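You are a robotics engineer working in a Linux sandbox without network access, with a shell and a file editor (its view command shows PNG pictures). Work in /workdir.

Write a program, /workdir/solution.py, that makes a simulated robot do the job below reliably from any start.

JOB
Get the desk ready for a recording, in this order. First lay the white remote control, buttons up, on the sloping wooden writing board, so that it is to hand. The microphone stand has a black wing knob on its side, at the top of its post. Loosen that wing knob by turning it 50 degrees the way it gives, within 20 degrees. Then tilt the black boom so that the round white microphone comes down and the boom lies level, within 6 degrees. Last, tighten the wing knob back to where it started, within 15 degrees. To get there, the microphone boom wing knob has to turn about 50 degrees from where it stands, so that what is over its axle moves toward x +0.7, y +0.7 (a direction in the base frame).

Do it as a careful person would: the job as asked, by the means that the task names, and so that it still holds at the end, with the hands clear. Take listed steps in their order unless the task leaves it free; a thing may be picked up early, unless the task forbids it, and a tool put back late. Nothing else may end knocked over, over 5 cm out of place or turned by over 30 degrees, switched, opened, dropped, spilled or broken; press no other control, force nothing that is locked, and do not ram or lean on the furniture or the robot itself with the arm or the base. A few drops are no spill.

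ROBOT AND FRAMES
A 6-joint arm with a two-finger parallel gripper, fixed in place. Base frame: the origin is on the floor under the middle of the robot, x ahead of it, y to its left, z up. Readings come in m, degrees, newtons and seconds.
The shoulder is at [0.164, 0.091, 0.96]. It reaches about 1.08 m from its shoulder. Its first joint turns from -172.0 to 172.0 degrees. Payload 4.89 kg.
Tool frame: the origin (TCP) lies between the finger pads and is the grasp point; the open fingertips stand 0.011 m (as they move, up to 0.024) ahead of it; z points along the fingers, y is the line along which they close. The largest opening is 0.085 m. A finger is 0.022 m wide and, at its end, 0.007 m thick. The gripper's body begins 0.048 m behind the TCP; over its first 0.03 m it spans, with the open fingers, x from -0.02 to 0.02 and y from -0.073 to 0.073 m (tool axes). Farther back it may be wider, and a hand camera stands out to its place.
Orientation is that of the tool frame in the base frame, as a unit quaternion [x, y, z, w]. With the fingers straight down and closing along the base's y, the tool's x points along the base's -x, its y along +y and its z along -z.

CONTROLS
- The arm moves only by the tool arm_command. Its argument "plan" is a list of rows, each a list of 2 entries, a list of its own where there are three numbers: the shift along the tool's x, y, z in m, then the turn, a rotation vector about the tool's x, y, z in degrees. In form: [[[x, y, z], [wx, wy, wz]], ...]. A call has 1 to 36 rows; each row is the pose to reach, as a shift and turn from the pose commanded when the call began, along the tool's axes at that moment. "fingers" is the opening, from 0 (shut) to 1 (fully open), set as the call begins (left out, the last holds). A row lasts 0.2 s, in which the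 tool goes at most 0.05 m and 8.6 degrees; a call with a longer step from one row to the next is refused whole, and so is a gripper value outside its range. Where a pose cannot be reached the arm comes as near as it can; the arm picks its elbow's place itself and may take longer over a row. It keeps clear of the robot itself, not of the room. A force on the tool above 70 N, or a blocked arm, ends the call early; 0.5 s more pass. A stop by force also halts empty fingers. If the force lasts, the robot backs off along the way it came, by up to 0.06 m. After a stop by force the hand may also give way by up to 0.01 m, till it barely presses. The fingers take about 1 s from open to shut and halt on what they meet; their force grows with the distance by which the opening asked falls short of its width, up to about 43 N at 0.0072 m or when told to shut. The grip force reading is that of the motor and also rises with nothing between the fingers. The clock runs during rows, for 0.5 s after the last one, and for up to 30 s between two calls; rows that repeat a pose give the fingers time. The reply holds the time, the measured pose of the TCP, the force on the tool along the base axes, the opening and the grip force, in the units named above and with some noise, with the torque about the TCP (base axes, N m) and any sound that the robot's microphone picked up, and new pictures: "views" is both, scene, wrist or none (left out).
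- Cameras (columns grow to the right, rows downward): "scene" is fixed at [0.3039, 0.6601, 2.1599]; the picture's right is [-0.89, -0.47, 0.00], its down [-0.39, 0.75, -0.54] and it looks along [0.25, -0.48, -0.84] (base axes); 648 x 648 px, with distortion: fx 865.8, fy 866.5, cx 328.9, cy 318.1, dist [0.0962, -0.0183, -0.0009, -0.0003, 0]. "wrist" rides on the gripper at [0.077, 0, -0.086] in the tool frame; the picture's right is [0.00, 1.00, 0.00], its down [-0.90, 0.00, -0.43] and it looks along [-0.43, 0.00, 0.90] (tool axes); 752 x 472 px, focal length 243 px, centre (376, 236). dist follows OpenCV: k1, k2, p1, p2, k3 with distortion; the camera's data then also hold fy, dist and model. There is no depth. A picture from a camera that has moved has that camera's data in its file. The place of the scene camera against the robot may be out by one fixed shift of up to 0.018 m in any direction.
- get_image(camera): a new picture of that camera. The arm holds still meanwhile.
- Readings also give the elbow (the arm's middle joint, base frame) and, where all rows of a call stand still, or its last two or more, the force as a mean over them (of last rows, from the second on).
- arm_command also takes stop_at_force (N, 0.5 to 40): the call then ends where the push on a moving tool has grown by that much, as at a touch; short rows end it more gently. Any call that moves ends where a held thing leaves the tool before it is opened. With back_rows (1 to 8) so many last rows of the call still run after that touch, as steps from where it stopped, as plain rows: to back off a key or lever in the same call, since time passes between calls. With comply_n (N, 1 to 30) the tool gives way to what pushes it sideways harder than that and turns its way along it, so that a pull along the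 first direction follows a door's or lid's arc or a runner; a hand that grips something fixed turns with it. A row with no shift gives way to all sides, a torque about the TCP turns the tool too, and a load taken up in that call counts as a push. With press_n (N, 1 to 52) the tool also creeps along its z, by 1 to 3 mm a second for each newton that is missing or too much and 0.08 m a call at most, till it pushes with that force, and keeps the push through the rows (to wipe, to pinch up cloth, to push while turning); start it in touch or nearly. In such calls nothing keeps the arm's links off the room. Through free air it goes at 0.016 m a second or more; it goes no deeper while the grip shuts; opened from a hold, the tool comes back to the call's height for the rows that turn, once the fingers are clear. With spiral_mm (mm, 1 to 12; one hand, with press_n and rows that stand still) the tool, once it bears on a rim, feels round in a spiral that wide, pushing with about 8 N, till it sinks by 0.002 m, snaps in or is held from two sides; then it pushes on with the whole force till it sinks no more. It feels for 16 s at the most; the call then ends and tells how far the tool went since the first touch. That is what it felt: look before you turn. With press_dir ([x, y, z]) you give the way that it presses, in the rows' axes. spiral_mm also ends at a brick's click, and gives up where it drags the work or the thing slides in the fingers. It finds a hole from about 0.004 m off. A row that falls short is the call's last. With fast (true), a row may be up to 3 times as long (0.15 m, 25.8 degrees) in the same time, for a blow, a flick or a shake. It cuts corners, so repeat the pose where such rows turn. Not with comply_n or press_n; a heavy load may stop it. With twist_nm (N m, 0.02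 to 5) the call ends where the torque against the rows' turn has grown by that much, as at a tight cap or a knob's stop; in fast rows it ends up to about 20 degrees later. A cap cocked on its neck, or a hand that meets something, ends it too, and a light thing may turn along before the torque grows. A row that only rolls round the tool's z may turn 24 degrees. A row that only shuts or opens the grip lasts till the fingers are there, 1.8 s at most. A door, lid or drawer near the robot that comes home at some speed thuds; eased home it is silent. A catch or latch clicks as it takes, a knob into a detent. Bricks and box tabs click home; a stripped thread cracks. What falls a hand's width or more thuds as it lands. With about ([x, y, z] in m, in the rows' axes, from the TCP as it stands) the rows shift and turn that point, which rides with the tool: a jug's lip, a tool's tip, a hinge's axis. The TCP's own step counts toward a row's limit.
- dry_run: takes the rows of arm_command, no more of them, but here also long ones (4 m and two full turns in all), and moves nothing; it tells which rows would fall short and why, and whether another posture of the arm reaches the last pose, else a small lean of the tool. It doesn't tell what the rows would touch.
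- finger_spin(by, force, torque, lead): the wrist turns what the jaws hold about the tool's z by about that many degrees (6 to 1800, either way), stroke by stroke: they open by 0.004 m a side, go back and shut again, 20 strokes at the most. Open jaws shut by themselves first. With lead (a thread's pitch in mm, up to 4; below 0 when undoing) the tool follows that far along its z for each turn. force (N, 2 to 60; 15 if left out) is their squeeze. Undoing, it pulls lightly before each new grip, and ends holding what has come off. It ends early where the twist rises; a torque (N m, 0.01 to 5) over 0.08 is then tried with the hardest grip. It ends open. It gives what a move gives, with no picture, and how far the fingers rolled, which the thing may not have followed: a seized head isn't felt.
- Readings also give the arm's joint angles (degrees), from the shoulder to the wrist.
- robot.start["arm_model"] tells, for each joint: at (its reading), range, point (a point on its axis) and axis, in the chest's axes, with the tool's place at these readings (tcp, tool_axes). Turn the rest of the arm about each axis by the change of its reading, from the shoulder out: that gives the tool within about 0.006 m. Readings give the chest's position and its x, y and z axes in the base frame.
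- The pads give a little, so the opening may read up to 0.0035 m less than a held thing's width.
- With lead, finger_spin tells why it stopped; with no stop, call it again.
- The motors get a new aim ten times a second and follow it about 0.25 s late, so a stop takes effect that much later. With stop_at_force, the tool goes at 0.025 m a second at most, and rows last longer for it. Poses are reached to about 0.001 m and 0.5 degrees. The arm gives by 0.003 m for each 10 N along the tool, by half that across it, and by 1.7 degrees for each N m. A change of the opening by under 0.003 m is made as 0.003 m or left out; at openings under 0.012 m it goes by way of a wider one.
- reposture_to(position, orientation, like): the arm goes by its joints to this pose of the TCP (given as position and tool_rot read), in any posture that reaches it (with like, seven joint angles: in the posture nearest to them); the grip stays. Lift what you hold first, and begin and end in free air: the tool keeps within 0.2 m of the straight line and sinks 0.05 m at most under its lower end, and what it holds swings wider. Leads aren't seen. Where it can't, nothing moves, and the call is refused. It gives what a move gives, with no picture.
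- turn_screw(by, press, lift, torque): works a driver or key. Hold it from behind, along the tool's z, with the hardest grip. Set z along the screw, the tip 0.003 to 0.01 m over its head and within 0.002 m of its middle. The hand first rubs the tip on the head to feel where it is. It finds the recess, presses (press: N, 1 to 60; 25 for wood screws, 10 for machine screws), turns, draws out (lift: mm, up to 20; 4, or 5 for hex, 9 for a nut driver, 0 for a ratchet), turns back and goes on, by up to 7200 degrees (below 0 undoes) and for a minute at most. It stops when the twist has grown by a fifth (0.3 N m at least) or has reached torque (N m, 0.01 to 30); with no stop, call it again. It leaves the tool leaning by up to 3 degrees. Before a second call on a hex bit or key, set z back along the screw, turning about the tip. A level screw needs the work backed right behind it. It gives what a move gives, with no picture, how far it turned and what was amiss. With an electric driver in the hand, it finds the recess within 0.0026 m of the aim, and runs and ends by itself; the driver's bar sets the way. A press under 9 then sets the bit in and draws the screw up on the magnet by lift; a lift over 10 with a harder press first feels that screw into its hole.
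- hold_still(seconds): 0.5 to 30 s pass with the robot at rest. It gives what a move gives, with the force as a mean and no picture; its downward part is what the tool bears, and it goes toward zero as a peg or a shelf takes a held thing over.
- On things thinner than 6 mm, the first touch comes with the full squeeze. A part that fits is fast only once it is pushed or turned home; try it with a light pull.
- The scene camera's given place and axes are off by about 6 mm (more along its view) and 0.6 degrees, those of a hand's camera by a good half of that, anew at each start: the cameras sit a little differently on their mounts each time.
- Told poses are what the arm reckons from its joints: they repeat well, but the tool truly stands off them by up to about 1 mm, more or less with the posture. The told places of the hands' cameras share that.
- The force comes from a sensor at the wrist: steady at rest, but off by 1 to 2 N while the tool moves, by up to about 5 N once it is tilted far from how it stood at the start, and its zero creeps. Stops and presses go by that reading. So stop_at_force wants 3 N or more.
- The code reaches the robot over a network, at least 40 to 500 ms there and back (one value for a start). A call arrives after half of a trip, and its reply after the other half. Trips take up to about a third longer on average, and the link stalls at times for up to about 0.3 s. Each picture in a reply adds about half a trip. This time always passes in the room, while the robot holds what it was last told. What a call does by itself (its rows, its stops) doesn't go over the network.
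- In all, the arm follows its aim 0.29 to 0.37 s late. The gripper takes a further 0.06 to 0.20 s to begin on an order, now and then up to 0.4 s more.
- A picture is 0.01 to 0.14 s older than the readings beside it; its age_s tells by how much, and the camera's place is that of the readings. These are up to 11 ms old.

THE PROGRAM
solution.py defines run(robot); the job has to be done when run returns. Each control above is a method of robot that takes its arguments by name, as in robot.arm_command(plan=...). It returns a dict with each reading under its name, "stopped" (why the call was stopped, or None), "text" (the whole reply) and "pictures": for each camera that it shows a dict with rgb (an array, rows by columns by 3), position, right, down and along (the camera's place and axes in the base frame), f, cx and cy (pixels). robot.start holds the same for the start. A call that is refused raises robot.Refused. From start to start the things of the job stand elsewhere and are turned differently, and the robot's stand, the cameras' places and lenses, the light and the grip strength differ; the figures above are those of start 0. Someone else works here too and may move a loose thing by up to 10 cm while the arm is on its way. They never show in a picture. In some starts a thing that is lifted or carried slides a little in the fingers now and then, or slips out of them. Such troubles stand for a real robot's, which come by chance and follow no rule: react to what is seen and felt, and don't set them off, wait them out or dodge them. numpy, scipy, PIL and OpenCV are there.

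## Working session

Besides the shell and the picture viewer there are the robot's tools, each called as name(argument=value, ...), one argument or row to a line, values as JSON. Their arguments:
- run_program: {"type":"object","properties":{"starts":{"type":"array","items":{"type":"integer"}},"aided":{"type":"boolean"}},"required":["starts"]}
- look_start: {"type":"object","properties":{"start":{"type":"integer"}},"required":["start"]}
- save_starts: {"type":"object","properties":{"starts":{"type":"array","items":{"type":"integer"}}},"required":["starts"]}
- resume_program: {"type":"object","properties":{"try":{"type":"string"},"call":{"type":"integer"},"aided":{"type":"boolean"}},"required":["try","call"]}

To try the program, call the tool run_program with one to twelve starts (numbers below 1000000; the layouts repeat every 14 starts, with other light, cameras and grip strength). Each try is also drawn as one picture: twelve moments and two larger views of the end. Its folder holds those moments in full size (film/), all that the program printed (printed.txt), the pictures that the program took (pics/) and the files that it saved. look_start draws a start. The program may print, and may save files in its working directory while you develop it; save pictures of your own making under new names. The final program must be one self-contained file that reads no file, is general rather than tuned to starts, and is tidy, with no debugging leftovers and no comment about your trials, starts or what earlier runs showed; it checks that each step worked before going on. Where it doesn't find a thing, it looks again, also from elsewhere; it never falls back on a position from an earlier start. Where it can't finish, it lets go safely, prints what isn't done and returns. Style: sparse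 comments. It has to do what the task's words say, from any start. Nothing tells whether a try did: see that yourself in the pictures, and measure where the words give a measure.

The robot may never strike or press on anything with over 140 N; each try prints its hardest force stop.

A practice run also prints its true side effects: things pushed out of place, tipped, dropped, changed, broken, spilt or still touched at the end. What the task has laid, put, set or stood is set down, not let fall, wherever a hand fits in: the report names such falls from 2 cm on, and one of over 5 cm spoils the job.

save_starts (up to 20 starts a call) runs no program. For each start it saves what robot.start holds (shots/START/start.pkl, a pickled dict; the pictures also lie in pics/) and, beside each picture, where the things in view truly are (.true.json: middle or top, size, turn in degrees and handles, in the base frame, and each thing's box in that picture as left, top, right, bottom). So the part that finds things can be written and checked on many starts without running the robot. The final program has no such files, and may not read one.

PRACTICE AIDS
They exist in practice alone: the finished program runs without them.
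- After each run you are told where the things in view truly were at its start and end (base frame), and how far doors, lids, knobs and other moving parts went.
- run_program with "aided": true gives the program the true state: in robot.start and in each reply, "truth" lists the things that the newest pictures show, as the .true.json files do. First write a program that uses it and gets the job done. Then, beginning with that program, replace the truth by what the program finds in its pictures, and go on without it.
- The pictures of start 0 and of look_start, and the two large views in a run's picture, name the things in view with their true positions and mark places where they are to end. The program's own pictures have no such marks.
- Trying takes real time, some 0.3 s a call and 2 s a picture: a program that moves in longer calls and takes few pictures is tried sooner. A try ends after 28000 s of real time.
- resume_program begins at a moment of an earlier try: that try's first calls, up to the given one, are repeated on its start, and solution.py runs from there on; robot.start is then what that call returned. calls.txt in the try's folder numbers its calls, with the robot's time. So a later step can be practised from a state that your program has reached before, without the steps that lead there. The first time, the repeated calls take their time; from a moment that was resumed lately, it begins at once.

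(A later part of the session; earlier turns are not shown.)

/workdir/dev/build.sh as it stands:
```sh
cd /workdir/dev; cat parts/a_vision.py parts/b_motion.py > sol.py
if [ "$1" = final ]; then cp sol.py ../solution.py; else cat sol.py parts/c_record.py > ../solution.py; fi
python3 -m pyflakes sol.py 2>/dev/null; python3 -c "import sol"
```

```bash
cd /workdir/dev && cat parts/b_motion.py
```

```text
# Motion

class Arm:
    def __init__(self, robot):
        self.robot = robot
        self.take(robot.start)

    def take(self, reply):
        self.reply = reply
        self.tcp, self.tool = self.aim = tool_pose(reply)

    def rows(self, poses):
        origin, axes = self.aim
        return [[((place - origin) @ axes).tolist(), rotation_vector(axes.T @ tool).tolist()]
                for place, tool in poses]

    def reaches(self, *poses):
        return not self.robot.dry_run(plan=self.rows(poses)).get('would fall short')

    def follow(self, poses, loaded=False, opening=None, **options):
        """Runs through the poses; False if stopped. Under load the arm stands off what it was told."""
        if opening is not None:
            options['fingers'] = opening / STROKE
        views = options.pop('views', 'none')
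        for i in range(0, len(poses), 36):
            part = poses[i:i + 36]
            last = i + 36 >= len(poses)
            self.take(self.robot.arm_command(plan=self.rows(part), views=views if last else 'none', **options))
            if self.reply['stopped']:
                return False
            if loaded:
                self.aim = part[-1]
        return True

    def go(self, place, tool=None, step=.04, **options):
        origin, axes = self.aim
        turn = np.zeros(3) if tool is None else rotation_vector(axes.T @ tool)
        n = int(np.ceil(max(1, np.linalg.norm(place - origin) / step, np.linalg.norm(turn) / 7)))
        shares = [k / n for k in range(1, n + 1)] + [1, 1]
        return self.follow([(origin + (place - origin) * s, axes @ rotation(turn * s)) for s in shares], **options)

    def view(self):
        if 'wrist' not in self.reply.get('pictures', {}):
            self.follow([self.aim], views='wrist')
        return View(self.reply)

    def look(self, place, tool=None, **options):
        self.go(place, tool, views='wrist', **options)
        return self.view()

    def set_fingers(self, opening, **options):
        self.follow([self.aim] * 3, opening=opening, **options)

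    def holds(self, width):
        return abs(self.reply['grip_width'] - width) < .005

    def back_off(self, distance):
        self.go(self.tcp - self.tool[:, 2] * distance)

    def swung(self, pose, pivot, axis, angle):
        turn = rotation(axis * angle)
        return pivot + turn @ (pose[0] - pivot), turn @ pose[1]


# The job

class Job:
    LOOKOUTS = [(.6, -.17, 25), (.53, .08, 30), (.42, .16, 50), (.48, -.08, 5), (.58, -.3, -10)]
    LOOKOUT_HEIGHT = 1.28
    GRIP_LEAN = 20
    FINGER_REACH = .023
    REMOTE_OPENING = .064

    def __init__(self, robot):
        self.arm = Arm(robot)
        self.eye = Eye()
        self.overview = []
        self.stand = self.board = self.desk = self.knob_start = None
        self.carrying = self.at_side = False
        self.spare_height = 0

    # Looking

    def rise(self):
        """Up, and from far out also toward the robot, clear of everything on the desk."""
        tcp = self.arm.tcp
        if np.linalg.norm(tcp[:2]) > .75 and tcp[2] < .9:
            self.arm.go(tcp * [.93, .93, 1] + UP * .12)
        elif tcp[2] < self.LOOKOUT_HEIGHT - .05:
            self.arm.go(np.r_[tcp[:2], min(self.LOOKOUT_HEIGHT, tcp[2] + .2)])

    def search(self, name, find, fresh=True):
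        """Looks over the desk from one place after another till find(views) gives the thing."""
        if fresh or not self.overview:
            self.overview = []
            self.rise()
        for x, y, heading in self.LOOKOUTS * 2:
            if len(self.overview) == 2:
                thing = find(self.overview)
                if thing is not None:
                    return thing
            view = self.arm.look(np.array([x, y, self.LOOKOUT_HEIGHT]), lean(heading, 15), opening=STROKE)
            self.overview = self.overview[-1:] + [view]
        raise Failure(f'cannot find the {name}')

    def survey(self):
        self.rise()
        views = []
        for x, y, heading in self.LOOKOUTS:
            views.append(self.arm.look(np.array([x, y, self.LOOKOUT_HEIGHT]), lean(heading + 20, -22),
                                       opening=STROKE))
            if self.eye.calibrate(views):
                break
        self.stand = self.search('microphone stand', lambda views: self.eye.find_stand(views, 20, 0))
        self.desk = self.stand.place[2] - Stand.height

    def find_board(self, fresh=True):
        self.board = self.search('writing board', lambda views: self.eye.find_board(views, self.desk), fresh)

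    def find_board_and_remote(self, fresh):
        self.find_board(fresh)
        return self.search('remote with its buttons up',
                           lambda views: self.eye.find_remote(views[-1], self.desk, self.board), fresh=False)

    # The remote

    def is_laid(self, remote):
        return (self.board.covers(remote.at(Remote.footprint), -.01).all()
                and abs(self.board.local(remote.place)[2]) < .01
                and remote.axes[:, 2] @ self.board.axes[:, 2] > np.cos(np.radians(6)))

    def lay_remote(self, fresh=False):
        remote = None
        for _ in range(8):
            if remote is None:
                remote = self.find_board_and_remote(fresh)
                fresh = True
            if self.is_laid(remote):
                return
            remote, gripped = self.grip_remote(remote)
            if gripped:
                remote = self.look_back(self.carry(remote))
        raise Failure('the remote does not come to lie on the board')

    def grip_pose(self, remote):
        outward = remote.axes[:2, 0] @ remote.place[:2] > 0
        tool = remote.axes @ lean(0 if outward else 180, self.GRIP_LEAN)
        return remote.at(UP * .0065) - tool[:, 2] * self.FINGER_REACH, tool

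    def grip_remote(self, remote):
        """Comes down on the remote by stages. Gives the remote as last seen, and whether it is held."""
        arm = self.arm
        for height, leeway, guard in ((.085, .02, {}), (.028, .007, {'stop_at_force': 5})):
            place, tool = self.grip_pose(remote)
            view = arm.look(place + remote.axes[:, 2] * height, tool, opening=self.REMOTE_OPENING, **guard)
            seen = self.eye.find_remote(view, self.desk, self.board, remote)
            if seen is None or np.linalg.norm(seen.place - remote.place) > leeway or self.is_laid(seen):
                arm.go(place + remote.axes[:, 2] * .1)
                return seen, False
            remote = seen
        place, tool = self.grip_pose(remote)
        arm.go(place, tool, step=.003, stop_at_force=4)
        if arm.tcp[2] < place[2] + .004:
            arm.set_fingers(0, views='wrist')
            seen = self.eye.follow_remote(arm.view(), remote)
            if seen is not None and arm.holds(Remote.width):
                self.carrying = True
                return seen, True
            arm.set_fingers(self.REMOTE_OPENING)
        return self.look_back(remote), False

    def look_back(self, remote):
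        """Lifts the open hand away and looks for the remote about where it was left."""
        arm = self.arm
        close = arm.look(arm.tcp + UP * .05)
        heading = np.degrees(np.arctan2(arm.tool[1, 2], arm.tool[0, 2]))
        wide = arm.look(arm.tcp + attitude(heading) @ [-.08, 0, .1], lean(heading, 20), opening=STROKE)
        if not self.eye.sees_board(wide, self.board):
            self.find_board()
        return (self.eye.find_remote(wide, self.desk, self.board, remote)
                or self.eye.find_remote(close, self.desk, self.board, remote))

    def hand_for(self, remote, place, axes):
        """The pose of the hand that brings the held remote to a place and attitude."""
        turn = axes @ remote.axes.T
        return place + turn @ (self.arm.tcp - remote.place), turn @ self.arm.tool

    def choose_spot(self, remote):
        """Along the board, in its lower half, and as near its middle as the arm reaches with ease."""
        board = self.board
        side = -np.sign(board.axes[:2, 0] @ board.place[:2])
        along_hand = np.sign(remote.axes[:, 0] @ -self.arm.tool[:, 0])
        axes = board.axes @ attitude(0 if along_hand == -side else 180)
        for share in np.linspace(0, 1, 6):
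            spot = board.at([side * .115 * share, -.05 - .035 * share, 0])
            place, tool = self.hand_for(remote, spot, axes)
            if self.arm.reaches((place + unit(place * [1, 1, 0]) * .015 + UP * .01, tool)):
                break
        return Remote([*spot, *angles(axes)])

    def clear_height(self, place, axes):
        """The least height at which the remote and the fingers pass over the desk and the board."""
        points = place + (Remote.footprint * [1.2, 2, 1]) @ axes.T
        over = self.board.covers(points, .01)
        needed = np.where(over, self.board.level_at(points) + .011, self.desk + .012)
        return place[2] + (needed - points[:, 2]).max()

    def waypoint(self, remote, goal):
        """The way leads over the lower half of the board's end, where the remote need not be lifted far."""
        here, there = self.board.local(remote.place), self.board.local(goal.place)
        if abs(here[0]) > Board.half[0] + .06 > abs(there[0]) and here[1] > -.015:
            return self.board.at([np.sign(here[0]) * (Board.half[0] + .1), -.04, 0])
        return goal.place

    def hop(self, remote, goal):
        """One short, low stretch of the way; False if the remote met something."""
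        arm = self.arm
        way = (self.waypoint(remote, goal) - remote.place) * [1, 1, 0]
        share = min(1, .11 / max(np.linalg.norm(way), 1e-6))
        turn = rotation_vector(goal.axes @ remote.axes.T)
        stages = [(remote.place + way * s, rotation(turn * s) @ remote.axes) for s in np.linspace(0, share, 5)]
        height = max(self.clear_height(*stage) for stage in stages) + self.spare_height
        place, axes = stages[-1]
        end = self.hand_for(remote, np.r_[place[:2], height], axes)
        if height > remote.place[2] + .002:
            arm.go(arm.tcp + UP * (height - remote.place[2]), step=.01)
            if not arm.holds(Remote.width):
                return True
        before = np.array(arm.reply['wrist_force'])
        free = arm.go(*end, step=.02, stop_at_force=3, views='wrist')
        return free and (before - arm.reply['wrist_force']) @ way <= 2 * np.linalg.norm(way)

    def set_down(self, remote, goal):
        """Lowers the remote till it rests on something; False if nothing is there to bear it."""
        arm = self.arm
        place, tool = self.hand_for(remote, goal.place, goal.axes)
        depth, touched = .009, np.inf
        for _ in range(6):
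            free = arm.go(place - UP * depth, tool, step=.002, stop_at_force=4)
            if not arm.holds(Remote.width):
                return True
            if not free:
                if abs(arm.tcp[2] - place[2]) < .006 or arm.tcp[2] > touched - .002:
                    return True
                touched = arm.tcp[2]
            elif goal.place[2] - depth < self.desk - .008:
                break
            else:
                depth = goal.place[2] - self.desk + .009
        arm.go(place + UP * .015, step=.01)
        return False

    def carry(self, remote):
        """Takes the held remote onto the board, or else back to where it lay, and lets go there."""
        arm, source = self.arm, remote
        goal = self.choose_spot(remote)
        for hops in range(24):
            if not arm.holds(Remote.width):
                break
            expected = remote.at(Remote.footprint)
            remote = self.eye.follow_remote(arm.view(), remote) or remote
            if hops >= 12:
                goal = source
            if goal is not source and np.abs(remote.at(Remote.footprint) - expected).max() > .006:
                goal = self.choose_spot(remote)
            tcp, tool = arm.tcp, arm.tool
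            if np.linalg.norm((goal.place - remote.place)[:2]) > .008:
                if not self.hop(remote, goal):
                    goal, self.spare_height = source, min(self.spare_height + .01, .04)
            elif self.set_down(remote, goal):
                break
            else:
                goal = source
            turn = arm.tool @ tool.T
            remote = Remote([*arm.tcp + turn @ (remote.place - tcp), *angles(turn @ remote.axes)])
        else:
            raise Failure('found no place to set the remote down')
        arm.set_fingers(self.REMOTE_OPENING)
        self.carrying = False
        return remote

    # The stand

    def viewpoints(self):
        stand = self.stand
        side = lean(stand.heading - 90, 50)
        return [(stand.at([0, .03, .16]), lean(stand.heading, 0)),
                (stand.at([-.08, .12, .1]), lean(stand.heading, 30)),
                (stand.at([-.11, .08, .075]), lean(stand.heading - 45, 50)),
                (stand.at(Stand.knob) - side[:, 2] * .07, side)]

    def measure_stand(self, from_side):
        """Goes round the stand, from above to the knob's side or back; False if it is not there."""
        views = []
        for n in (3, 2, 1, 0) if from_side else (0, 1, 2, 3):
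            views.append(self.arm.look(*self.viewpoints()[n], opening=STROKE))
            stand = self.eye.follow_stand(views, self.stand)
            if stand is None:
                return False
            self.stand = stand
        stand = self.eye.read_knob(views, self.stand)
        self.stand = stand or self.stand
        return stand is not None

    def approach_stand(self):
        """From afar to the knob's side, with the stand measured."""
        for _ in range(4):
            view = self.arm.look(self.stand.at([-.13, -.08, .24]), lean(self.stand.heading, 0), opening=STROKE)
            if self.eye.follow_stand([view], self.stand) and self.measure_stand(from_side=False):
                return
            self.stand = self.search('microphone stand', lambda views: self.eye.find_stand(
                views, self.stand.tilt, self.stand.turned))
        raise Failure('cannot make out the microphone stand and its knob')

    def inspect(self, from_side):
        """Measures the stand; tells whether the hand ends at the knob's side or above the boom."""
        if self.measure_stand(from_side):
            return not from_side
        self.rise()
        self.approach_stand()
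        return True

    def set_knob(self, angle, tolerance):
        for _ in range(4):
            if abs(self.stand.turned - angle) < tolerance / 2:
                return
            if not self.at_side:
                self.at_side = self.inspect(from_side=False)
            self.turn_knob(angle)
            self.at_side = self.inspect(from_side=True)
        if abs(self.stand.turned - angle) > tolerance:
            raise Failure(f'the knob stands {abs(self.stand.turned - angle):.0f} degrees off')

    def turn_knob(self, angle):
        """Takes the wing by its two ends, slanting from above, and swings the hand round its axle."""
        arm, stand = self.arm, self.stand
        knob = stand.at(Stand.knob)
        for slant in (50, 44, 38, 32):
            tool = lean(stand.heading - 90, slant)
            grip = knob - tool[:, 2] * .013, tool
            sweep = [arm.swung(grip, knob, stand.axle, a) for a in np.linspace(stand.turned, angle, 11)]
            before, after = [(place - axes[:, 2] * .05, axes) for place, axes in (sweep[0], sweep[-1])]
            if arm.reaches(before, *sweep, after):
                break
        else:
            raise Failure('the knob is out of reach')
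        view = arm.look(*before, opening=.052)
        seen = self.eye.follow_stand([view], stand)
        if seen is None or np.linalg.norm(seen.place - stand.place) > .004:
            return
        if arm.go(*sweep[0], stop_at_force=5):
            arm.set_fingers(0)
            if arm.holds(Stand.knob_length):
                steps = np.linspace(0, angle - stand.turned, 17)[1:]
                poses = [arm.swung(arm.aim, knob, stand.axle, a) for a in steps]
                if arm.follow(poses + poses[-1:] * 2, loaded=True, twist_nm=1):
                    self.stand = Stand([*stand.pose[:5], angle])
            arm.set_fingers(.05)
        arm.back_off(.06)

    def loosen_knob(self):
        self.approach_stand()
        self.at_side = True
        self.knob_start = self.stand.turned
        self.set_knob(self.knob_start + KNOB_TURN, LOOSE_TOLERANCE)

    def tighten_knob(self):
        self.set_knob(self.knob_start + 1, TIGHT_TOLERANCE)
        if abs(self.stand.tilt) > LEVEL_TOLERANCE:
            self.level_boom()
            self.set_knob(self.knob_start + 1, TIGHT_TOLERANCE)
        if abs(self.stand.tilt) > LEVEL_TOLERANCE:
            raise Failure('the boom does not stay level as the knob is tightened')

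    def level_boom(self):
        for _ in range(4):
            if abs(self.stand.tilt) < LEVEL_TOLERANCE / 2:
                return
            self.set_knob(self.knob_start + KNOB_TURN, LOOSE_TOLERANCE)
            if self.at_side:
                self.at_side = self.inspect(from_side=True)
                continue
            self.tilt_boom()
            self.at_side = self.inspect(from_side=False)
        if abs(self.stand.tilt) > LEVEL_TOLERANCE:
            raise Failure(f'the boom stands {self.stand.tilt:.0f} degrees off level')

    def tilt_boom(self):
        """Grips the rod over the stand's foot, where a push cannot tip it, and leads it down."""
        arm, stand = self.arm, self.stand
        tool = stand.shaft @ lean(0, 0)
        rod = stand.on_boom(X * .095)
        view = arm.look(rod - tool[:, 2] * .07, tool, opening=.042)
        seen = self.eye.follow_stand([view], stand)
        if seen is None or np.linalg.norm(seen.on_boom(X * .095) - rod) > .004:
            return
        if arm.go(rod - tool[:, 2] * .012, tool, stop_at_force=5):
            arm.set_fingers(0)
            if arm.holds(.014):
                self.lead_boom()
            arm.set_fingers(.04)
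        arm.back_off(.08)

    def lead_boom(self):
        arm, stand = self.arm, self.stand

        def elevation():
            x, _, z = stand.local(arm.tcp)
            return np.degrees(np.arctan2(z, x))

        grip, offset = arm.aim, stand.tilt - elevation()
        tilt, give = stand.tilt, .002
        for _ in range(14):
            goal = max(tilt - 4, 0)
            place, tool = arm.swung(grip, stand.place, stand.axle, stand.tilt - goal)
            moved = arm.go(place - UP * give, tool, step=.003, loaded=True, stop_at_force=22)
            if not arm.holds(.014):
                break
            tilt = elevation() + offset
            if tilt < .8 or not moved or np.linalg.norm(arm.reply['wrist_force']) > 28:
                break
            give = np.clip(give + .08 * np.radians(tilt - goal), 0, .009)
        self.stand = Stand([*stand.pose[:4], tilt, stand.turned])

    def let_go(self):
        arm = self.arm
        if self.carrying:
            arm.go(arm.tcp - UP * .1, step=.002, stop_at_force=4)
        if arm.reply['grasp_force'] > 5:
            arm.set_fingers(min(STROKE, arm.reply['grip_width'] + .022))
            arm.back_off(.06)
        self.rise()


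def run(robot):
    job = Job(robot)
    steps = [('find the desk and the stand', job.survey),
             ('lay the remote on the board', job.lay_remote),
             ('loosen the wing knob', job.loosen_knob),
             ('level the boom', job.level_boom),
             ('tighten the wing knob', job.tighten_knob),
             ('check that the remote still lies on the board', lambda: job.lay_remote(fresh=True))]
    for n, (_, step) in enumerate(steps):
        try:
            step()
        except (Failure, robot.Refused) as reason:
            print(f'Stopped: {reason}. Not done:', '; '.join(name for name, _ in steps[n:]))
            job.let_go()
            return
    print('The remote lies on the board, the boom is level and the knob is tight.')
```

```bash
cd /workdir/dev && cat t23.py; awk 'length>115 {print FILENAME": "FNR": "length}' parts/a_vision.py parts/b_motion.py; nproc; time python3 t23.py br 135 | tail -30
```

```text
import sol,pickle,numpy as np,cv2,sys,collections
cv2.setNumThreads(1)
C=pickle.load(open('cases.pkl','rb'))
def views(c,level):
    out=[]
    for r in c['R']:
        p=dict(r['pictures']['wrist']);im=cv2.imdecode(p['rgb'],1).astype(np.float32)
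        if level:im=np.clip(im*level/c['p85'],0,255).round()
        p['rgb']=im;out.append(sol.View(dict(r,pictures={'wrist':p})))
    return out
def one(a):
    n,level,what=a;c=C[n];E=sol.Eye();E.mount_error=c['cal'];V=views(c,level);B=sol.Board(c['board']);T=sol.Remote(c['remote']);o={}
    if 'b' in what and c['kind']=='far':
        b=E.find_board(V,c['desk'])
        o['board']='none' if b is None else 'ok' if np.linalg.norm(b.place-B.place)<.012 and b.axes[:,1]@B.axes[:,1]>.995 else f'WRONG'
        if b is not None:o['board_s']=(round(float(E.agreement(b,V)),2),round(float(np.linalg.norm(b.place-B.place)),3))
    if 'b' in what and c['kind']=='back':o['sees']='ok' if E.sees_board(V[0],B) else 'none'
    if 'r' in what:
        r=E.find_remote(V[-1],c['desk'],B,None if c['kind']=='far' else T);tol=.015 if c['kind']=='far' else .01 if c['kind']=='back' else .003
        k=c['kind']+('2' if T.place[2]>.72 and c['kind']=='far' else '')
        o[k]='none' if r is None else 'ok' if np.linalg.norm((r.place-T.place)[:2])<tol and r.axes[:,0]@T.axes[:,0]>.99 and r.axes[:,2]@T.axes[:,2]>.9945 else 'WRONG'
        if r is not None:o[k+'_s']=(*np.round(E.remote_agreement(r,V[-1]),2).tolist(),round(float(np.linalg.norm(r.place-T.place)),3),round(float(np.linalg.norm(sol.rotation_vector(r.axes.T@T.axes)))))
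    return n,o
if __name__=='__main__':
    from multiprocessing import Pool
    what=sys.argv[1]
    with Pool(2) as P:
      for lv in sys.argv[2:]:
        idx=[n for n,c in enumerate(C) if (c['st']==151208)==(lv=='real')];level=0 if lv=='real' else int(lv)
        res=P.map(one,[(n,level,what) for n in idx],1);cnt=collections.defaultdict(collections.Counter);bad=[];low=collections.defaultdict(list)
        for n,o in res:
            for k,v in o.items():
                if k.endswith('_s'):continue
                cnt[k][v]+=1
                if v=='WRONG':bad.append(f"{n}:{k}{o.get(k+'_s')}")
                if v=='ok' and k+'_s' in o:low[k].append(o[k+'_s'][0] if k=='board' else round(sum(o[k+'_s'][:2]),2))
        print(lv,{k:dict(v) for k,v in cnt.items()},'\n  lowest',{k:sorted(v)[:3] for k,v in low.items()},'\n  wrong',' '.join(bad[:14]),flush=True)
2
135 {'board': {'ok': 42}, 'far': {'ok': 21}, 'near': {'ok': 40}, 'sees': {'ok': 19, 'none': 1}, 'back': {'ok': 20}, 'far2': {'ok': 20, 'none': 1}} 
  lowest {'board': [0.61, 0.72, 0.73], 'far': [1.78, 1.79, 1.79], 'near': [1.74, 1.75, 1.75], 'back': [1.78, 1.8, 1.8], 'far2': [1.78, 1.79, 1.82]} 
  wrong 
real	0m57.962s
user	1m48.495s
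sys	0m6.435s
```

```bash
cd /workdir/dev && cp -r parts parts_v22 && sh build.sh final && wc -l ../solution.py && tail -5 ../solution.py && grep -n "open(\|pickle\|truth\|savez\|imwrite" ../solution.py; md5sum ../solution.py; python3 -c "
l=[280000+k*1401 for k in range(14)]
print(l,[x%14 for x in l])"
```

```text
931 ../solution.py
        except (Failure, robot.Refused) as reason:
            print(f'Stopped: {reason}. Not done:', '; '.join(name for name, _ in steps[n:]))
            job.let_go()
            return
    print('The remote lies on the board, the boom is level and the knob is tight.')
0805b7c5544968255414f8dc724e8282  ../solution.py
[280000, 281401, 282802, 284203, 285604, 287005, 288406, 289807, 291208, 292609, 294010, 295411, 296812, 298213] [0, 1, 2, 3, 4, 5, 6, 7, 8, 9, 10, 11, 12, 13]
```

run_program(
  starts=[280000,281401,282802,284203,285604,287005,288406,289807,291208,292609,294010,295411],
)

```text
start 280000: the program ran to its end; ended at 185 s after 75 calls; force stops 0; side effects: none; picture: runs/022_start280000/film.png
truly, at the start (base frame, m): white remote control middle [0.801, -0.051, 0.715], turned 72.0 degrees; wooden writing slope middle [1.016, -0.336, 0.742], turned -55.0 degrees; microphone boom wing knob middle [0.635, 0.25, 0.979], turned to 0.0 degrees (shut 0.0, open 90.0); microphone boom middle [0.674, 0.236, 1.013], turned to 25.0 degrees (shut 0.0, open 35.0)
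truly, at the end (base frame, m): white remote control middle [0.97, -0.365, 0.748], turned 36.0 degrees; wooden writing slope middle [1.016, -0.336, 0.742], turned -55.0 degrees; microphone boom wing knob middle [0.635, 0.25, 0.979], turned to 0.6 degrees (shut 0.0, open 90.0); microphone boom middle [0.683, 0.245, 1.003], turned to 0.5 degrees (shut 0.0, open 35.0); microphone boom swivel middle [0.656, 0.229, 0.977], turned to -0.3 degrees (shut 0.0, open 60.0)
truly, parts that move: microphone boom wing knob turns from 0 (shut) to 90 (open) degrees: 0 at the start, 0 to 49.9 on the way, 0.6 at the end; microphone boom turns from 0 (shut) to 35 (open) degrees: 25 at the start, 0.5 to 25 on the way, 0.5 at the end; microphone boom swivel turns from 0 (shut) to 60 (open) degrees: -0 at the start, -0.3 to -0 on the way, -0.3 at the end; pop filter turns from 0 (shut) to 45 (open) degrees: 0 at the start, 0 to 0 on the way, -0 at the end; microphone turns from 0 (shut) to 30 (open) degrees: -0 at the start, -0.3 to -0 on the way, -0.3 at the end; white remote's mode button slides from 0 (shut) to 1 (open) mm: -0 at the start, -0 to -0 on the way, -0 at the end; white remote's cooler button slides from 0 (shut) to 1 (open) mm: -0 at the start, -0 to -0 on the way, -0 at the end; white remote's warmer button slides from 0 (shut) to 1 (open) mm: -0 at the start, -0 to -0 on the way, -0 at the end
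The remote lies on the board, the boom is level and the knob is tight.

start 281401: the program ran to its end; ended at 167 s after 67 calls; force stops 0; side effects: none; picture: runs/022_start281401/film.png
truly, at the start (base frame, m): white remote control middle [0.801, 0.02, 0.715], turned 72.0 degrees; wooden writing slope middle [0.982, -0.278, 0.741], turned -41.0 degrees; microphone boom wing knob middle [0.635, 0.32, 0.979], turned to 0.0 degrees (shut 0.0, open 90.0); microphone boom middle [0.674, 0.306, 1.013], turned to 25.0 degrees (shut 0.0, open 35.0); microphone boom swivel middle [0.656, 0.3, 0.977], turned to -0.0 degrees (shut 0.0, open 60.0)
truly, at the end (base frame, m): white remote control middle [0.948, -0.321, 0.746], turned 48.0 degrees; wooden writing slope middle [0.982, -0.278, 0.741], turned -41.0 degrees; microphone boom wing knob middle [0.635, 0.32, 0.979], turned to 0.6 degrees (shut 0.0, open 90.0); microphone boom middle [0.683, 0.315, 1.003], turned to 0.8 degrees (shut 0.0, open 35.0); microphone boom swivel middle [0.656, 0.3, 0.977], turned to -0.4 degrees (shut 0.0, open 60.0)
truly, parts that move: microphone boom wing knob turns from 0 (shut) to 90 (open) degrees: 0 at the start, 0 to 49.8 on the way, 0.6 at the end; microphone boom turns from 0 (shut) to 35 (open) degrees: 25 at the start, 0.8 to 25 on the way, 0.8 at the end; microphone boom swivel turns from 0 (shut) to 60 (open) degrees: -0 at the start, -0.4 to -0 on the way, -0.4 at the end; white remote's mode button slides from 0 (shut) to 1 (open) mm: -0 at the start, -0 to -0 on the way, -0 at the end; white remote's cooler button slides from 0 (shut) to 1 (open) mm: -0 at the start, -0 to -0 on the way, -0 at the end; white remote's warmer button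 slides from 0 (shut) to 1 (open) mm: -0 at the start, -0 to -0 on the way, -0 at the end; white remote's on button slides from 0 (shut) to 1 (open) mm: -0 at the start, -0 to -0 on the way, -0 at the end; blue key fob's button slides from 0 (shut) to 4 (open) mm: -0 at the start, -0 to -0 on the way, -0 at the end
The remote lies on the board, the boom is level and the knob is tight.

start 282802: the program ran to its end; ended at 187 s after 69 calls; force stops 0; side effects: none; picture: runs/022_start282802/film.png
truly, at the start (base frame, m): white remote control middle [0.73, -0.051, 0.715], turned 72.0 degrees; wooden writing slope middle [0.963, -0.377, 0.741], turned -50.0 degrees; microphone boom wing knob middle [0.565, 0.25, 0.979], turned to 0.0 degrees (shut 0.0, open 90.0); microphone boom middle [0.603, 0.236, 1.013], turned to 25.0 degrees (shut 0.0, open 35.0); microphone boom swivel middle [0.585, 0.229, 0.977], turned to -0.0 degrees (shut 0.0, open 60.0); pop filter middle [0.776, 0.31, 1.127], turned to 0.0 degrees (shut 0.0, open 45.0); microphone lead loop middle [0.679, 0.371, 1.074]; microphone middle [0.738, 0.358, 1.117], turned to -0.0 degrees (shut 0.0, open 30.0); microphone back plug middle [0.699, 0.396, 1.103], turned -45.0 degrees; left speaker grille middle [0.803, 0.111, 0.849], turned -44.0 degrees
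truly, at the end (base frame, m): white remote control middle [0.921, -0.411, 0.746], turned 41.0 degrees; wooden writing slope middle [0.963, -0.377, 0.741], turned -50.0 degrees; microphone boom wing knob middle [0.565, 0.25, 0.979], turned to 1.4 degrees (shut 0.0, open 90.0); microphone boom middle [0.612, 0.245, 1.003], turned to 0.6 degrees (shut 0.0, open 35.0); microphone boom swivel middle [0.585, 0.229, 0.977], turned to -0.3 degrees (shut 0.0, open 60.0)
truly, parts that move: microphone boom wing knob turns from 0 (shut) to 90 (open) degrees: 0 at the start, 0 to 49.9 on the way, 1.4 at the end; microphone boom turns from 0 (shut) to 35 (open) degrees: 25 at the start, 0.6 to 25 on the way, 0.6 at the end; microphone boom swivel turns from 0 (shut) to 60 (open) degrees: -0 at the start, -0.3 to -0 on the way, -0.3 at the end; pop filter turns from 0 (shut) to 45 (open) degrees: 0 at the start, 0 to 0 on the way, -0 at the end; microphone turns from 0 (shut) to 30 (open) degrees: -0 at the start, -0.3 to -0 on the way, -0.3 at the end; white remote's mode button slides from 0 (shut) to 1 (open) mm: -0 at the start, -0 to -0 on the way, -0 at the end; white remote's cooler button slides from 0 (shut) to 1 (open) mm: -0 at the start, -0 to -0 on the way, -0 at the end; white remote's warmer button slides from 0 (shut) to 1 (open) mm: -0 at the start, -0 to -0 on the way, -0 at the end
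The remote lies on the board, the boom is level and the knob is tight.

start 284203: the program ran to its end; ended at 192 s after 67 calls; force stops 0; side effects: none; picture: runs/022_start284203/film.png
truly, at the start (base frame, m): white remote control middle [0.765, -0.016, 0.715], turned 72.0 degrees; wooden writing slope middle [1.039, -0.402, 0.742], turned -65.0 degrees; microphone boom wing knob middle [0.6, 0.285, 0.979], turned to 0.0 degrees (shut 0.0, open 90.0); microphone boom middle [0.639, 0.271, 1.013], turned to 25.0 degrees (shut 0.0, open 35.0); microphone boom swivel middle [0.62, 0.265, 0.977], turned to -0.0 degrees (shut 0.0, open 60.0)
truly, at the end (base frame, m): white remote control middle [0.976, -0.407, 0.746], turned 25.0 degrees; wooden writing slope middle [1.039, -0.402, 0.742], turned -65.0 degrees; microphone boom wing knob middle [0.6, 0.286, 0.979], turned to 0.0 degrees (shut 0.0, open 90.0); microphone boom middle [0.648, 0.28, 1.003], turned to 0.1 degrees (shut 0.0, open 35.0); microphone boom swivel middle [0.62, 0.265, 0.977], turned to -1.2 degrees (shut 0.0, open 60.0)
truly, parts that move: microphone boom wing knob turns from 0 (shut) to 90 (open) degrees: 0 at the start, 0 to 49.4 on the way, 0 at the end; microphone boom turns from 0 (shut) to 35 (open) degrees: 25 at the start, 0.1 to 25 on the way, 0.1 at the end; microphone boom swivel turns from 0 (shut) to 60 (open) degrees: -0 at the start, -1.2 to -0 on the way, -1.2 at the end; pop filter turns from 0 (shut) to 45 (open) degrees: 0 at the start, 0 to 0 on the way, -0 at the end; microphone turns from 0 (shut) to 30 (open) degrees: -0 at the start, -0.4 to -0 on the way, -0.4 at the end; white remote's mode button slides from 0 (shut) to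 1 (open) mm: -0 at the start, -0 to -0 on the way, -0 at the end; white remote's warmer button slides from 0 (shut) to 1 (open) mm: -0 at the start, -0 to -0 on the way, -0 at the end; white remote's cooler button slides from 0 (shut) to 1 (open) mm: -0 at the start, -0 to -0 on the way, -0 at the end
The remote lies on the board, the boom is level and the knob is tight.

start 285604: the program ran to its end; ended at 160 s after 64 calls; force stops 0; side effects: none; picture: runs/022_start285604/film.png
truly, at the start (base frame, m): white remote control middle [0.765, 0.055, 0.715], turned 72.0 degrees; wooden writing slope middle [1.001, -0.219, 0.742], turned -50.0 degrees; microphone boom wing knob middle [0.6, 0.356, 0.979], turned to 0.0 degrees (shut 0.0, open 90.0); microphone boom middle [0.639, 0.342, 1.013], turned to 25.0 degrees (shut 0.0, open 35.0)
truly, at the end (base frame, m): white remote control middle [0.96, -0.252, 0.748], turned 40.0 degrees; wooden writing slope middle [1.0, -0.219, 0.742], turned -50.0 degrees; microphone boom wing knob middle [0.6, 0.356, 0.979], turned to 3.1 degrees (shut 0.0, open 90.0); microphone boom middle [0.647, 0.351, 1.003], turned to 1.3 degrees (shut 0.0, open 35.0); microphone boom swivel middle [0.62, 0.335, 0.977], turned to -0.0 degrees (shut 0.0, open 60.0)
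truly, parts that move: microphone boom wing knob turns from 0 (shut) to 90 (open) degrees: 0 at the start, 0 to 50.4 on the way, 3.1 at the end; microphone boom turns from 0 (shut) to 35 (open) degrees: 25 at the start, 1.3 to 25 on the way, 1.3 at the end; microphone boom swivel turns from 0 (shut) to 60 (open) degrees: -0 at the start, -0 to 0.1 on the way, -0 at the end; white remote's mode button slides from 0 (shut) to 1 (open) mm: -0 at the start, -0 to -0 on the way, -0 at the end; white remote's cooler button slides from 0 (shut) to 1 (open) mm: -0 at the start, -0 to -0 on the way, -0 at the end; white remote's warmer button slides from 0 (shut) to 1 (open) mm: -0 at the start, -0 to -0 on the way, -0 at the end; white remote's on button slides from 0 (shut) to 1 (open) mm: -0 at the start, -0 to -0 on the way, -0 at the end; blue key fob's button slides from 0 (shut) to 4 (open) mm: -0 at the start, -0 to -0 on the way, -0 at the end
The remote lies on the board, the boom is level and the knob is tight.

start 287005: the program ran to its end; ended at 182 s after 68 calls; force stops 0; side effects: none; picture: runs/022_start287005/film.png
truly, at the start (base frame, m): white remote control middle [0.73, 0.02, 0.715], turned 72.0 degrees; wooden writing slope middle [0.956, -0.323, 0.741], turned -35.0 degrees; microphone boom wing knob middle [0.565, 0.32, 0.979], turned to 0.0 degrees (shut 0.0, open 90.0); microphone boom middle [0.603, 0.306, 1.013], turned to 25.0 degrees (shut 0.0, open 35.0); microphone boom swivel middle [0.585, 0.3, 0.977], turned to -0.0 degrees (shut 0.0, open 60.0); microphone lead loop middle [0.679, 0.441, 1.074]; microphone back plug middle [0.699, 0.467, 1.103], turned -45.0 degrees; microphone middle [0.738, 0.429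, 1.117], turned to -0.0 degrees (shut 0.0, open 30.0); pop filter middle [0.776, 0.381, 1.127], turned to 0.0 degrees (shut 0.0, open 45.0)
truly, at the end (base frame, m): white remote control middle [0.927, -0.369, 0.746], turned 55.0 degrees; wooden writing slope middle [0.956, -0.323, 0.741], turned -35.0 degrees; microphone boom wing knob middle [0.565, 0.32, 0.979], turned to 0.7 degrees (shut 0.0, open 90.0); microphone boom middle [0.612, 0.315, 1.003], turned to 0.4 degrees (shut 0.0, open 35.0); microphone boom swivel middle [0.585, 0.3, 0.977], turned to -0.1 degrees (shut 0.0, open 60.0)
truly, parts that move: microphone boom wing knob turns from 0 (shut) to 90 (open) degrees: 0 at the start, 0 to 50 on the way, 0.7 at the end; microphone boom turns from 0 (shut) to 35 (open) degrees: 25 at the start, 0.4 to 25 on the way, 0.4 at the end; microphone boom swivel turns from 0 (shut) to 60 (open) degrees: -0 at the start, -0.1 to -0 on the way, -0.1 at the end; microphone turns from 0 (shut) to 30 (open) degrees: -0 at the start, -0.3 to -0 on the way, -0.3 at the end; pop filter turns from 0 (shut) to 45 (open) degrees: 0 at the start, 0 to 0 on the way, -0 at the end; white remote's mode button slides from 0 (shut) to 1 (open) mm: -0 at the start, -0 to -0 on the way, -0 at the end; white remote's cooler button slides from 0 (shut) to 1 (open) mm: -0 at the start, -0 to -0 on the way, -0 at the end; white remote's warmer button slides from 0 (shut) to 1 (open) mm: -0 at the start, -0 to -0 on the way, -0 at the end
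The remote lies on the board, the boom is level and the knob is tight.

start 288406: the program ran to its end; ended at 186 s after 67 calls; force stops 0; side effects: none; picture: runs/022_start288406/film.png
truly, at the start (base frame, m): white remote control middle [0.765, 0.055, 0.715], turned 72.0 degrees; wooden writing slope middle [0.941, -0.23, 0.741], turned -51.0 degrees; microphone boom wing knob middle [0.6, 0.356, 0.979], turned to 0.0 degrees (shut 0.0, open 90.0); microphone boom middle [0.639, 0.342, 1.013], turned to 25.0 degrees (shut 0.0, open 35.0); microphone boom swivel middle [0.62, 0.335, 0.977], turned to -0.0 degrees (shut 0.0, open 60.0); microphone lead loop middle [0.715, 0.477, 1.074]; microphone middle [0.774, 0.464, 1.117], turned to -0.0 degrees (shut 0.0, open 30.0); pop filter middle [0.812, 0.416, 1.127], turned to 0.0 degrees (shut 0.0, open 45.0)
truly, at the end (base frame, m): white remote control middle [0.9, -0.265, 0.746], turned 40.0 degrees; wooden writing slope middle [0.941, -0.23, 0.741], turned -51.0 degrees; microphone boom wing knob middle [0.6, 0.356, 0.979], turned to 0.0 degrees (shut 0.0, open 90.0); microphone boom middle [0.648, 0.35, 1.003], turned to 0.5 degrees (shut 0.0, open 35.0); microphone boom swivel middle [0.62, 0.335, 0.977], turned to -0.4 degrees (shut 0.0, open 60.0)
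truly, parts that move: microphone boom wing knob turns from 0 (shut) to 90 (open) degrees: 0 at the start, 0 to 49.4 on the way, 0 at the end; microphone boom turns from 0 (shut) to 35 (open) degrees: 25 at the start, 0.5 to 25 on the way, 0.5 at the end; microphone boom swivel turns from 0 (shut) to 60 (open) degrees: -0 at the start, -0.5 to -0 on the way, -0.4 at the end; microphone turns from 0 (shut) to 30 (open) degrees: -0 at the start, -0.4 to -0 on the way, -0.4 at the end; pop filter turns from 0 (shut) to 45 (open) degrees: 0 at the start, 0 to 0 on the way, 0 at the end; white remote's mode button slides from 0 (shut) to 1 (open) mm: -0 at the start, -0 to -0 on the way, -0 at the end; white remote's cooler button slides from 0 (shut) to 1 (open) mm: -0 at the start, -0 to -0 on the way, -0 at the end; white remote's warmer button slides from 0 (shut) to 1 (open) mm: -0 at the start, -0 to -0 on the way, -0 at the end
The remote lies on the board, the boom is level and the knob is tight.

start 289807: the program ran to its end; ended at 173 s after 67 calls; force stops 0; side effects: none; picture: runs/022_start289807/film.png
truly, at the start (base frame, m): white remote control middle [0.695, -0.016, 0.715], turned 72.0 degrees; wooden writing slope middle [0.908, -0.354, 0.741], turned -38.0 degrees; microphone boom wing knob middle [0.529, 0.285, 0.979], turned to 0.0 degrees (shut 0.0, open 90.0); microphone boom middle [0.568, 0.271, 1.013], turned to 25.0 degrees (shut 0.0, open 35.0); microphone boom swivel middle [0.55, 0.265, 0.977], turned to -0.0 degrees (shut 0.0, open 60.0); microphone lead loop middle [0.644, 0.406, 1.074]; microphone back plug middle [0.664, 0.431, 1.103], turned -45.0 degrees; microphone middle [0.703, 0.393, 1.117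], turned to -0.0 degrees (shut 0.0, open 30.0); pop filter middle [0.741, 0.345, 1.127], turned to 0.0 degrees (shut 0.0, open 45.0)
truly, at the end (base frame, m): white remote control middle [0.875, -0.396, 0.746], turned 53.0 degrees; wooden writing slope middle [0.908, -0.354, 0.741], turned -38.0 degrees; microphone boom wing knob middle [0.53, 0.285, 0.979], turned to 3.7 degrees (shut 0.0, open 90.0); microphone boom middle [0.577, 0.279, 1.003], turned to 0.7 degrees (shut 0.0, open 35.0); microphone boom swivel middle [0.55, 0.264, 0.977], turned to -0.8 degrees (shut 0.0, open 60.0)
truly, parts that move: microphone boom wing knob turns from 0 (shut) to 90 (open) degrees: 0 at the start, 0 to 51.2 on the way, 3.7 at the end; microphone boom turns from 0 (shut) to 35 (open) degrees: 25 at the start, 0.7 to 25 on the way, 0.7 at the end; microphone boom swivel turns from 0 (shut) to 60 (open) degrees: -0 at the start, -0.8 to -0 on the way, -0.8 at the end; microphone turns from 0 (shut) to 30 (open) degrees: -0 at the start, -0.3 to -0 on the way, -0.3 at the end; pop filter turns from 0 (shut) to 45 (open) degrees: 0 at the start, 0 to 0 on the way, -0 at the end; white remote's mode button slides from 0 (shut) to 1 (open) mm: -0 at the start, -0 to -0 on the way, -0 at the end; white remote's cooler button slides from 0 (shut) to 1 (open) mm: -0 at the start, -0 to -0 on the way, -0 at the end; white remote's warmer button slides from 0 (shut) to 1 (open) mm: -0 at the start, -0 to -0 on the way, -0 at the end
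The remote lies on the board, the boom is level and the knob is tight.

start 291208: the program ran to its end; ended at 155 s after 55 calls; force stops 0; side effects: none; picture: runs/022_start291208/film.png
truly, at the start (base frame, m): white remote control middle [0.765, -0.016, 0.715], turned 72.0 degrees; wooden writing slope middle [1.011, -0.366, 0.741], turned -46.0 degrees; microphone boom wing knob middle [0.6, 0.285, 0.979], turned to 0.0 degrees (shut 0.0, open 90.0); microphone boom middle [0.639, 0.271, 1.013], turned to 25.0 degrees (shut 0.0, open 35.0); microphone boom swivel middle [0.62, 0.265, 0.977], turned to -0.0 degrees (shut 0.0, open 60.0)
truly, at the end (base frame, m): white remote control middle [0.973, -0.4, 0.746], turned 43.0 degrees; wooden writing slope middle [1.011, -0.366, 0.741], turned -46.0 degrees; microphone boom wing knob middle [0.6, 0.285, 0.979], turned to 48.8 degrees (shut 0.0, open 90.0); microphone boom middle [0.639, 0.271, 1.013], turned to 24.9 degrees (shut 0.0, open 35.0); microphone middle [0.774, 0.393, 1.117], turned to -0.1 degrees (shut 0.0, open 30.0); microphone lead loop middle [0.715, 0.406, 1.074]; microphone back plug middle [0.735, 0.431, 1.103], turned -45.0 degrees; pop filter middle [0.812, 0.345, 1.127], turned to -0.0 degrees (shut 0.0, open 45.0); microphone boom swivel middle [0.62, 0.265, 0.977], turned to -0.2 degrees (shut 0.0, open 60.0)
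truly, parts that move: microphone boom wing knob turns from 0 (shut) to 90 (open) degrees: 0 at the start, 0 to 48.8 on the way, 48.8 at the end; microphone boom turns from 0 (shut) to 35 (open) degrees: 25 at the start, 24.9 to 25 on the way, 24.9 at the end; microphone boom swivel turns from 0 (shut) to 60 (open) degrees: -0 at the start, -0.2 to -0 on the way, -0.2 at the end; pop filter turns from 0 (shut) to 45 (open) degrees: 0 at the start, 0 to 0 on the way, -0 at the end; microphone turns from 0 (shut) to 30 (open) degrees: -0 at the start, -0.1 to -0 on the way, -0.1 at the end; white remote's mode button slides from 0 (shut) to 1 (open) mm: -0 at the start, -0 to -0 on the way, -0 at the end; white remote's warmer button slides from 0 (shut) to 1 (open) mm: -0 at the start, -0 to -0 on the way, -0 at the end; white remote's cooler button slides from 0 (shut) to 1 (open) mm: -0 at the start, -0 to -0 on the way, -0 at the end
Stopped: the boom stands 25 degrees off level. Not done: level the boom; tighten the wing knob; check that the remote still lies on the board

start 292609: the program ran to its end; ended at 168 s after 66 calls; force stops 0; side effects: none; picture: runs/022_start292609/film.png
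truly, at the start (base frame, m): white remote control middle [0.765, -0.016, 0.715], turned 72.0 degrees; wooden writing slope middle [0.966, -0.326, 0.741], turned -51.0 degrees; microphone boom wing knob middle [0.6, 0.285, 0.979], turned to 0.0 degrees (shut 0.0, open 90.0); microphone boom middle [0.639, 0.271, 1.013], turned to 25.0 degrees (shut 0.0, open 35.0); microphone boom swivel middle [0.62, 0.265, 0.977], turned to -0.0 degrees (shut 0.0, open 60.0); microphone lead loop middle [0.715, 0.406, 1.074]; microphone middle [0.774, 0.393, 1.117], turned to -0.0 degrees (shut 0.0, open 30.0)
truly, at the end (base frame, m): white remote control middle [0.929, -0.355, 0.747], turned 39.0 degrees; wooden writing slope middle [0.966, -0.326, 0.741], turned -51.0 degrees; microphone boom wing knob middle [0.6, 0.285, 0.979], turned to 1.9 degrees (shut 0.0, open 90.0); microphone boom middle [0.648, 0.28, 1.003], turned to 0.3 degrees (shut 0.0, open 35.0); microphone boom swivel middle [0.62, 0.265, 0.977], turned to -0.3 degrees (shut 0.0, open 60.0)
truly, parts that move: microphone boom wing knob turns from 0 (shut) to 90 (open) degrees: 0 at the start, 0 to 49.5 on the way, 1.9 at the end; microphone boom turns from 0 (shut) to 35 (open) degrees: 25 at the start, 0.3 to 25 on the way, 0.3 at the end; microphone boom swivel turns from 0 (shut) to 60 (open) degrees: -0 at the start, -0.5 to -0 on the way, -0.3 at the end; microphone turns from 0 (shut) to 30 (open) degrees: -0 at the start, -0.3 to -0 on the way, -0.3 at the end; pop filter turns from 0 (shut) to 45 (open) degrees: 0 at the start, 0 to 0 on the way, 0 at the end; white remote's mode button slides from 0 (shut) to 1 (open) mm: -0 at the start, -0 to -0 on the way, -0 at the end; white remote's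 warmer button slides from 0 (shut) to 1 (open) mm: -0 at the start, -0 to -0 on the way, -0 at the end; white remote's cooler button slides from 0 (shut) to 1 (open) mm: -0 at the start, -0 to -0 on the way, -0 at the end
The remote lies on the board, the boom is level and the knob is tight.

start 294010: the program ran to its end; ended at 195 s after 74 calls; force stops 0; side effects: none; picture: runs/022_start294010/film.png
truly, at the start (base frame, m): white remote control middle [0.801, 0.02, 0.715], turned 72.0 degrees; wooden writing slope middle [1.075, -0.366, 0.741], turned -45.0 degrees; microphone boom wing knob middle [0.635, 0.32, 0.979], turned to 0.0 degrees (shut 0.0, open 90.0); microphone boom middle [0.674, 0.307, 1.013], turned to 25.0 degrees (shut 0.0, open 35.0); microphone boom swivel middle [0.656, 0.3, 0.977], turned to -0.0 degrees (shut 0.0, open 60.0)
truly, at the end (base frame, m): white remote control middle [0.982, -0.377, 0.742], turned 45.0 degrees; wooden writing slope middle [1.075, -0.366, 0.741], turned -45.0 degrees; microphone boom wing knob middle [0.635, 0.32, 0.979], turned to 2.5 degrees (shut 0.0, open 90.0); microphone boom middle [0.683, 0.315, 1.003], turned to 0.8 degrees (shut 0.0, open 35.0); microphone boom swivel middle [0.656, 0.3, 0.977], turned to 0.1 degrees (shut 0.0, open 60.0)
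truly, parts that move: microphone boom wing knob turns from 0 (shut) to 90 (open) degrees: 0 at the start, 0 to 49.9 on the way, 2.5 at the end; microphone boom turns from 0 (shut) to 35 (open) degrees: 25 at the start, 0.8 to 25 on the way, 0.8 at the end; microphone boom swivel turns from 0 (shut) to 60 (open) degrees: -0 at the start, -0.1 to 0.1 on the way, 0.1 at the end; white remote's mode button slides from 0 (shut) to 1 (open) mm: -0 at the start, -0 to -0 on the way, -0 at the end; white remote's cooler button slides from 0 (shut) to 1 (open) mm: -0 at the start, -0 to -0 on the way, -0 at the end; white remote's warmer button slides from 0 (shut) to 1 (open) mm: -0 at the start, -0 to -0 on the way, -0 at the end; white remote's on button slides from 0 (shut) to 1 (open) mm: -0 at the start, -0 to -0 on the way, -0 at the end; orange key fob's button slides from 0 (shut) to 4 (open) mm: -0 at the start, -0 to -0 on the way, -0 at the end
The remote lies on the board, the boom is level and the knob is tight.

start 295411: the program ran to its end; ended at 183 s after 69 calls; force stops 0; side effects: none; picture: runs/022_start295411/film.png
truly, at the start (base frame, m): white remote control middle [0.801, -0.051, 0.715], turned 72.0 degrees; wooden writing slope middle [1.03, -0.351, 0.742], turned -37.0 degrees; microphone boom wing knob middle [0.635, 0.25, 0.979], turned to 0.0 degrees (shut 0.0, open 90.0); microphone boom middle [0.674, 0.236, 1.013], turned to 25.0 degrees (shut 0.0, open 35.0)
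truly, at the end (base frame, m): white remote control middle [0.979, -0.381, 0.747], turned 53.0 degrees; wooden writing slope middle [1.03, -0.351, 0.742], turned -37.0 degrees; microphone boom wing knob middle [0.635, 0.25, 0.979], turned to 0.0 degrees (shut 0.0, open 90.0); microphone boom middle [0.683, 0.245, 1.003], turned to 0.3 degrees (shut 0.0, open 35.0)
truly, parts that move: microphone boom wing knob turns from 0 (shut) to 90 (open) degrees: 0 at the start, 0 to 48.5 on the way, 0 at the end; microphone boom turns from 0 (shut) to 35 (open) degrees: 25 at the start, 0.3 to 25 on the way, 0.3 at the end; microphone boom swivel turns from 0 (shut) to 60 (open) degrees: -0 at the start, -0.8 to -0 on the way, -0.8 at the end; pop filter turns from 0 (shut) to 45 (open) degrees: 0 at the start, 0 to 0 on the way, 0 at the end; microphone turns from 0 (shut) to 30 (open) degrees: -0 at the start, -0.3 to -0 on the way, -0.3 at the end; white remote's mode button slides from 0 (shut) to 1 (open) mm: -0 at the start, -0 to -0 on the way, -0 at the end; white remote's warmer button slides from 0 (shut) to 1 (open) mm: -0 at the start, -0 to -0 on the way, -0 at the end; white remote's cooler button slides from 0 (shut) to 1 (open) mm: -0 at the start, -0 to -0 on the way, -0 at the end
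The remote lies on the board, the boom is level and the knob is tight.
```

```bash
cd /workdir/runs/022_start291208 && ls . pics | head -80; cut -c1-170 calls.txt | tail -32; cat printed.txt
```

```text
.:
calls.txt
film
film.png
pics
printed.txt
solution.py

pics:
000_scene.json
000_scene.png
000_wrist.json
000_wrist.png
002_wrist.json
002_wrist.png
003_wrist.json
003_wrist.png
005_wrist.json
005_wrist.png
006_wrist.json
006_wrist.png
008_wrist.json
008_wrist.png
011_wrist.json
011_wrist.png
014_wrist.json
014_wrist.png
017_wrist.json
017_wrist.png
019_wrist.json
019_wrist.png
021_wrist.json
021_wrist.png
023_wrist.json
023_wrist.png
027_wrist.json
027_wrist.png
028_wrist.json
028_wrist.png
029_wrist.json
029_wrist.png
031_wrist.json
031_wrist.png
032_wrist.json
032_wrist.png
033_wrist.json
033_wrist.png
035_wrist.json
035_wrist.png
037_wrist.json
037_wrist.png
046_wrist.json
046_wrist.png
047_wrist.json
047_wrist.png
049_wrist.json
049_wrist.png
050_wrist.json
050_wrist.png
052_wrist.json
052_wrist.png
053_wrist.json
053_wrist.png
054_wrist.json
054_wrist.png
056_wrist.json
056_wrist.png
057_wrist.json
057_wrist.png
058_wrist.json
058_wrist.png
060_wrist.json
060_wrist.png
061_wrist.json
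061_wrist.png
062_wrist.json
062_wrist.png
064_wrist.json
064_wrist.png
065_wrist.json
24 77.0 s arm_command
25 79.8 s arm_command
26 80.7 s dry_run
27 82.0 s arm_command
28 85.4 s arm_command
29 87.2 s arm_command
30 91.6 s arm_command
31 94.2 s arm_command
32 95.8 s arm_command
33 98.4 s arm_command
34 101.3 s arm_command
35 104.3 s arm_command
36 106.7 s arm_command
37 109.4 s arm_command
38 111.5 s arm_command
39 113.9 s arm_command
40 116.8 s arm_command
41 119.7 s arm_command
42 121.8 s arm_command
43 124.5 s arm_command
44 127.5 s arm_command
45 129.9 s arm_command
46 132.5 s arm_command
47 134.7 s arm_command
48 137.0 s arm_command
49 139.8 s arm_command
50 142.6 s arm_command
51 144.7 s arm_command
52 147.5 s arm_command
53 150.3 s arm_command
54 152.7 s arm_command
55 155.4 s arm_command
Stopped: the boom stands 25 degrees off level. Not done: level the boom; tighten the wing knob; check that the remote still lies on the board
```

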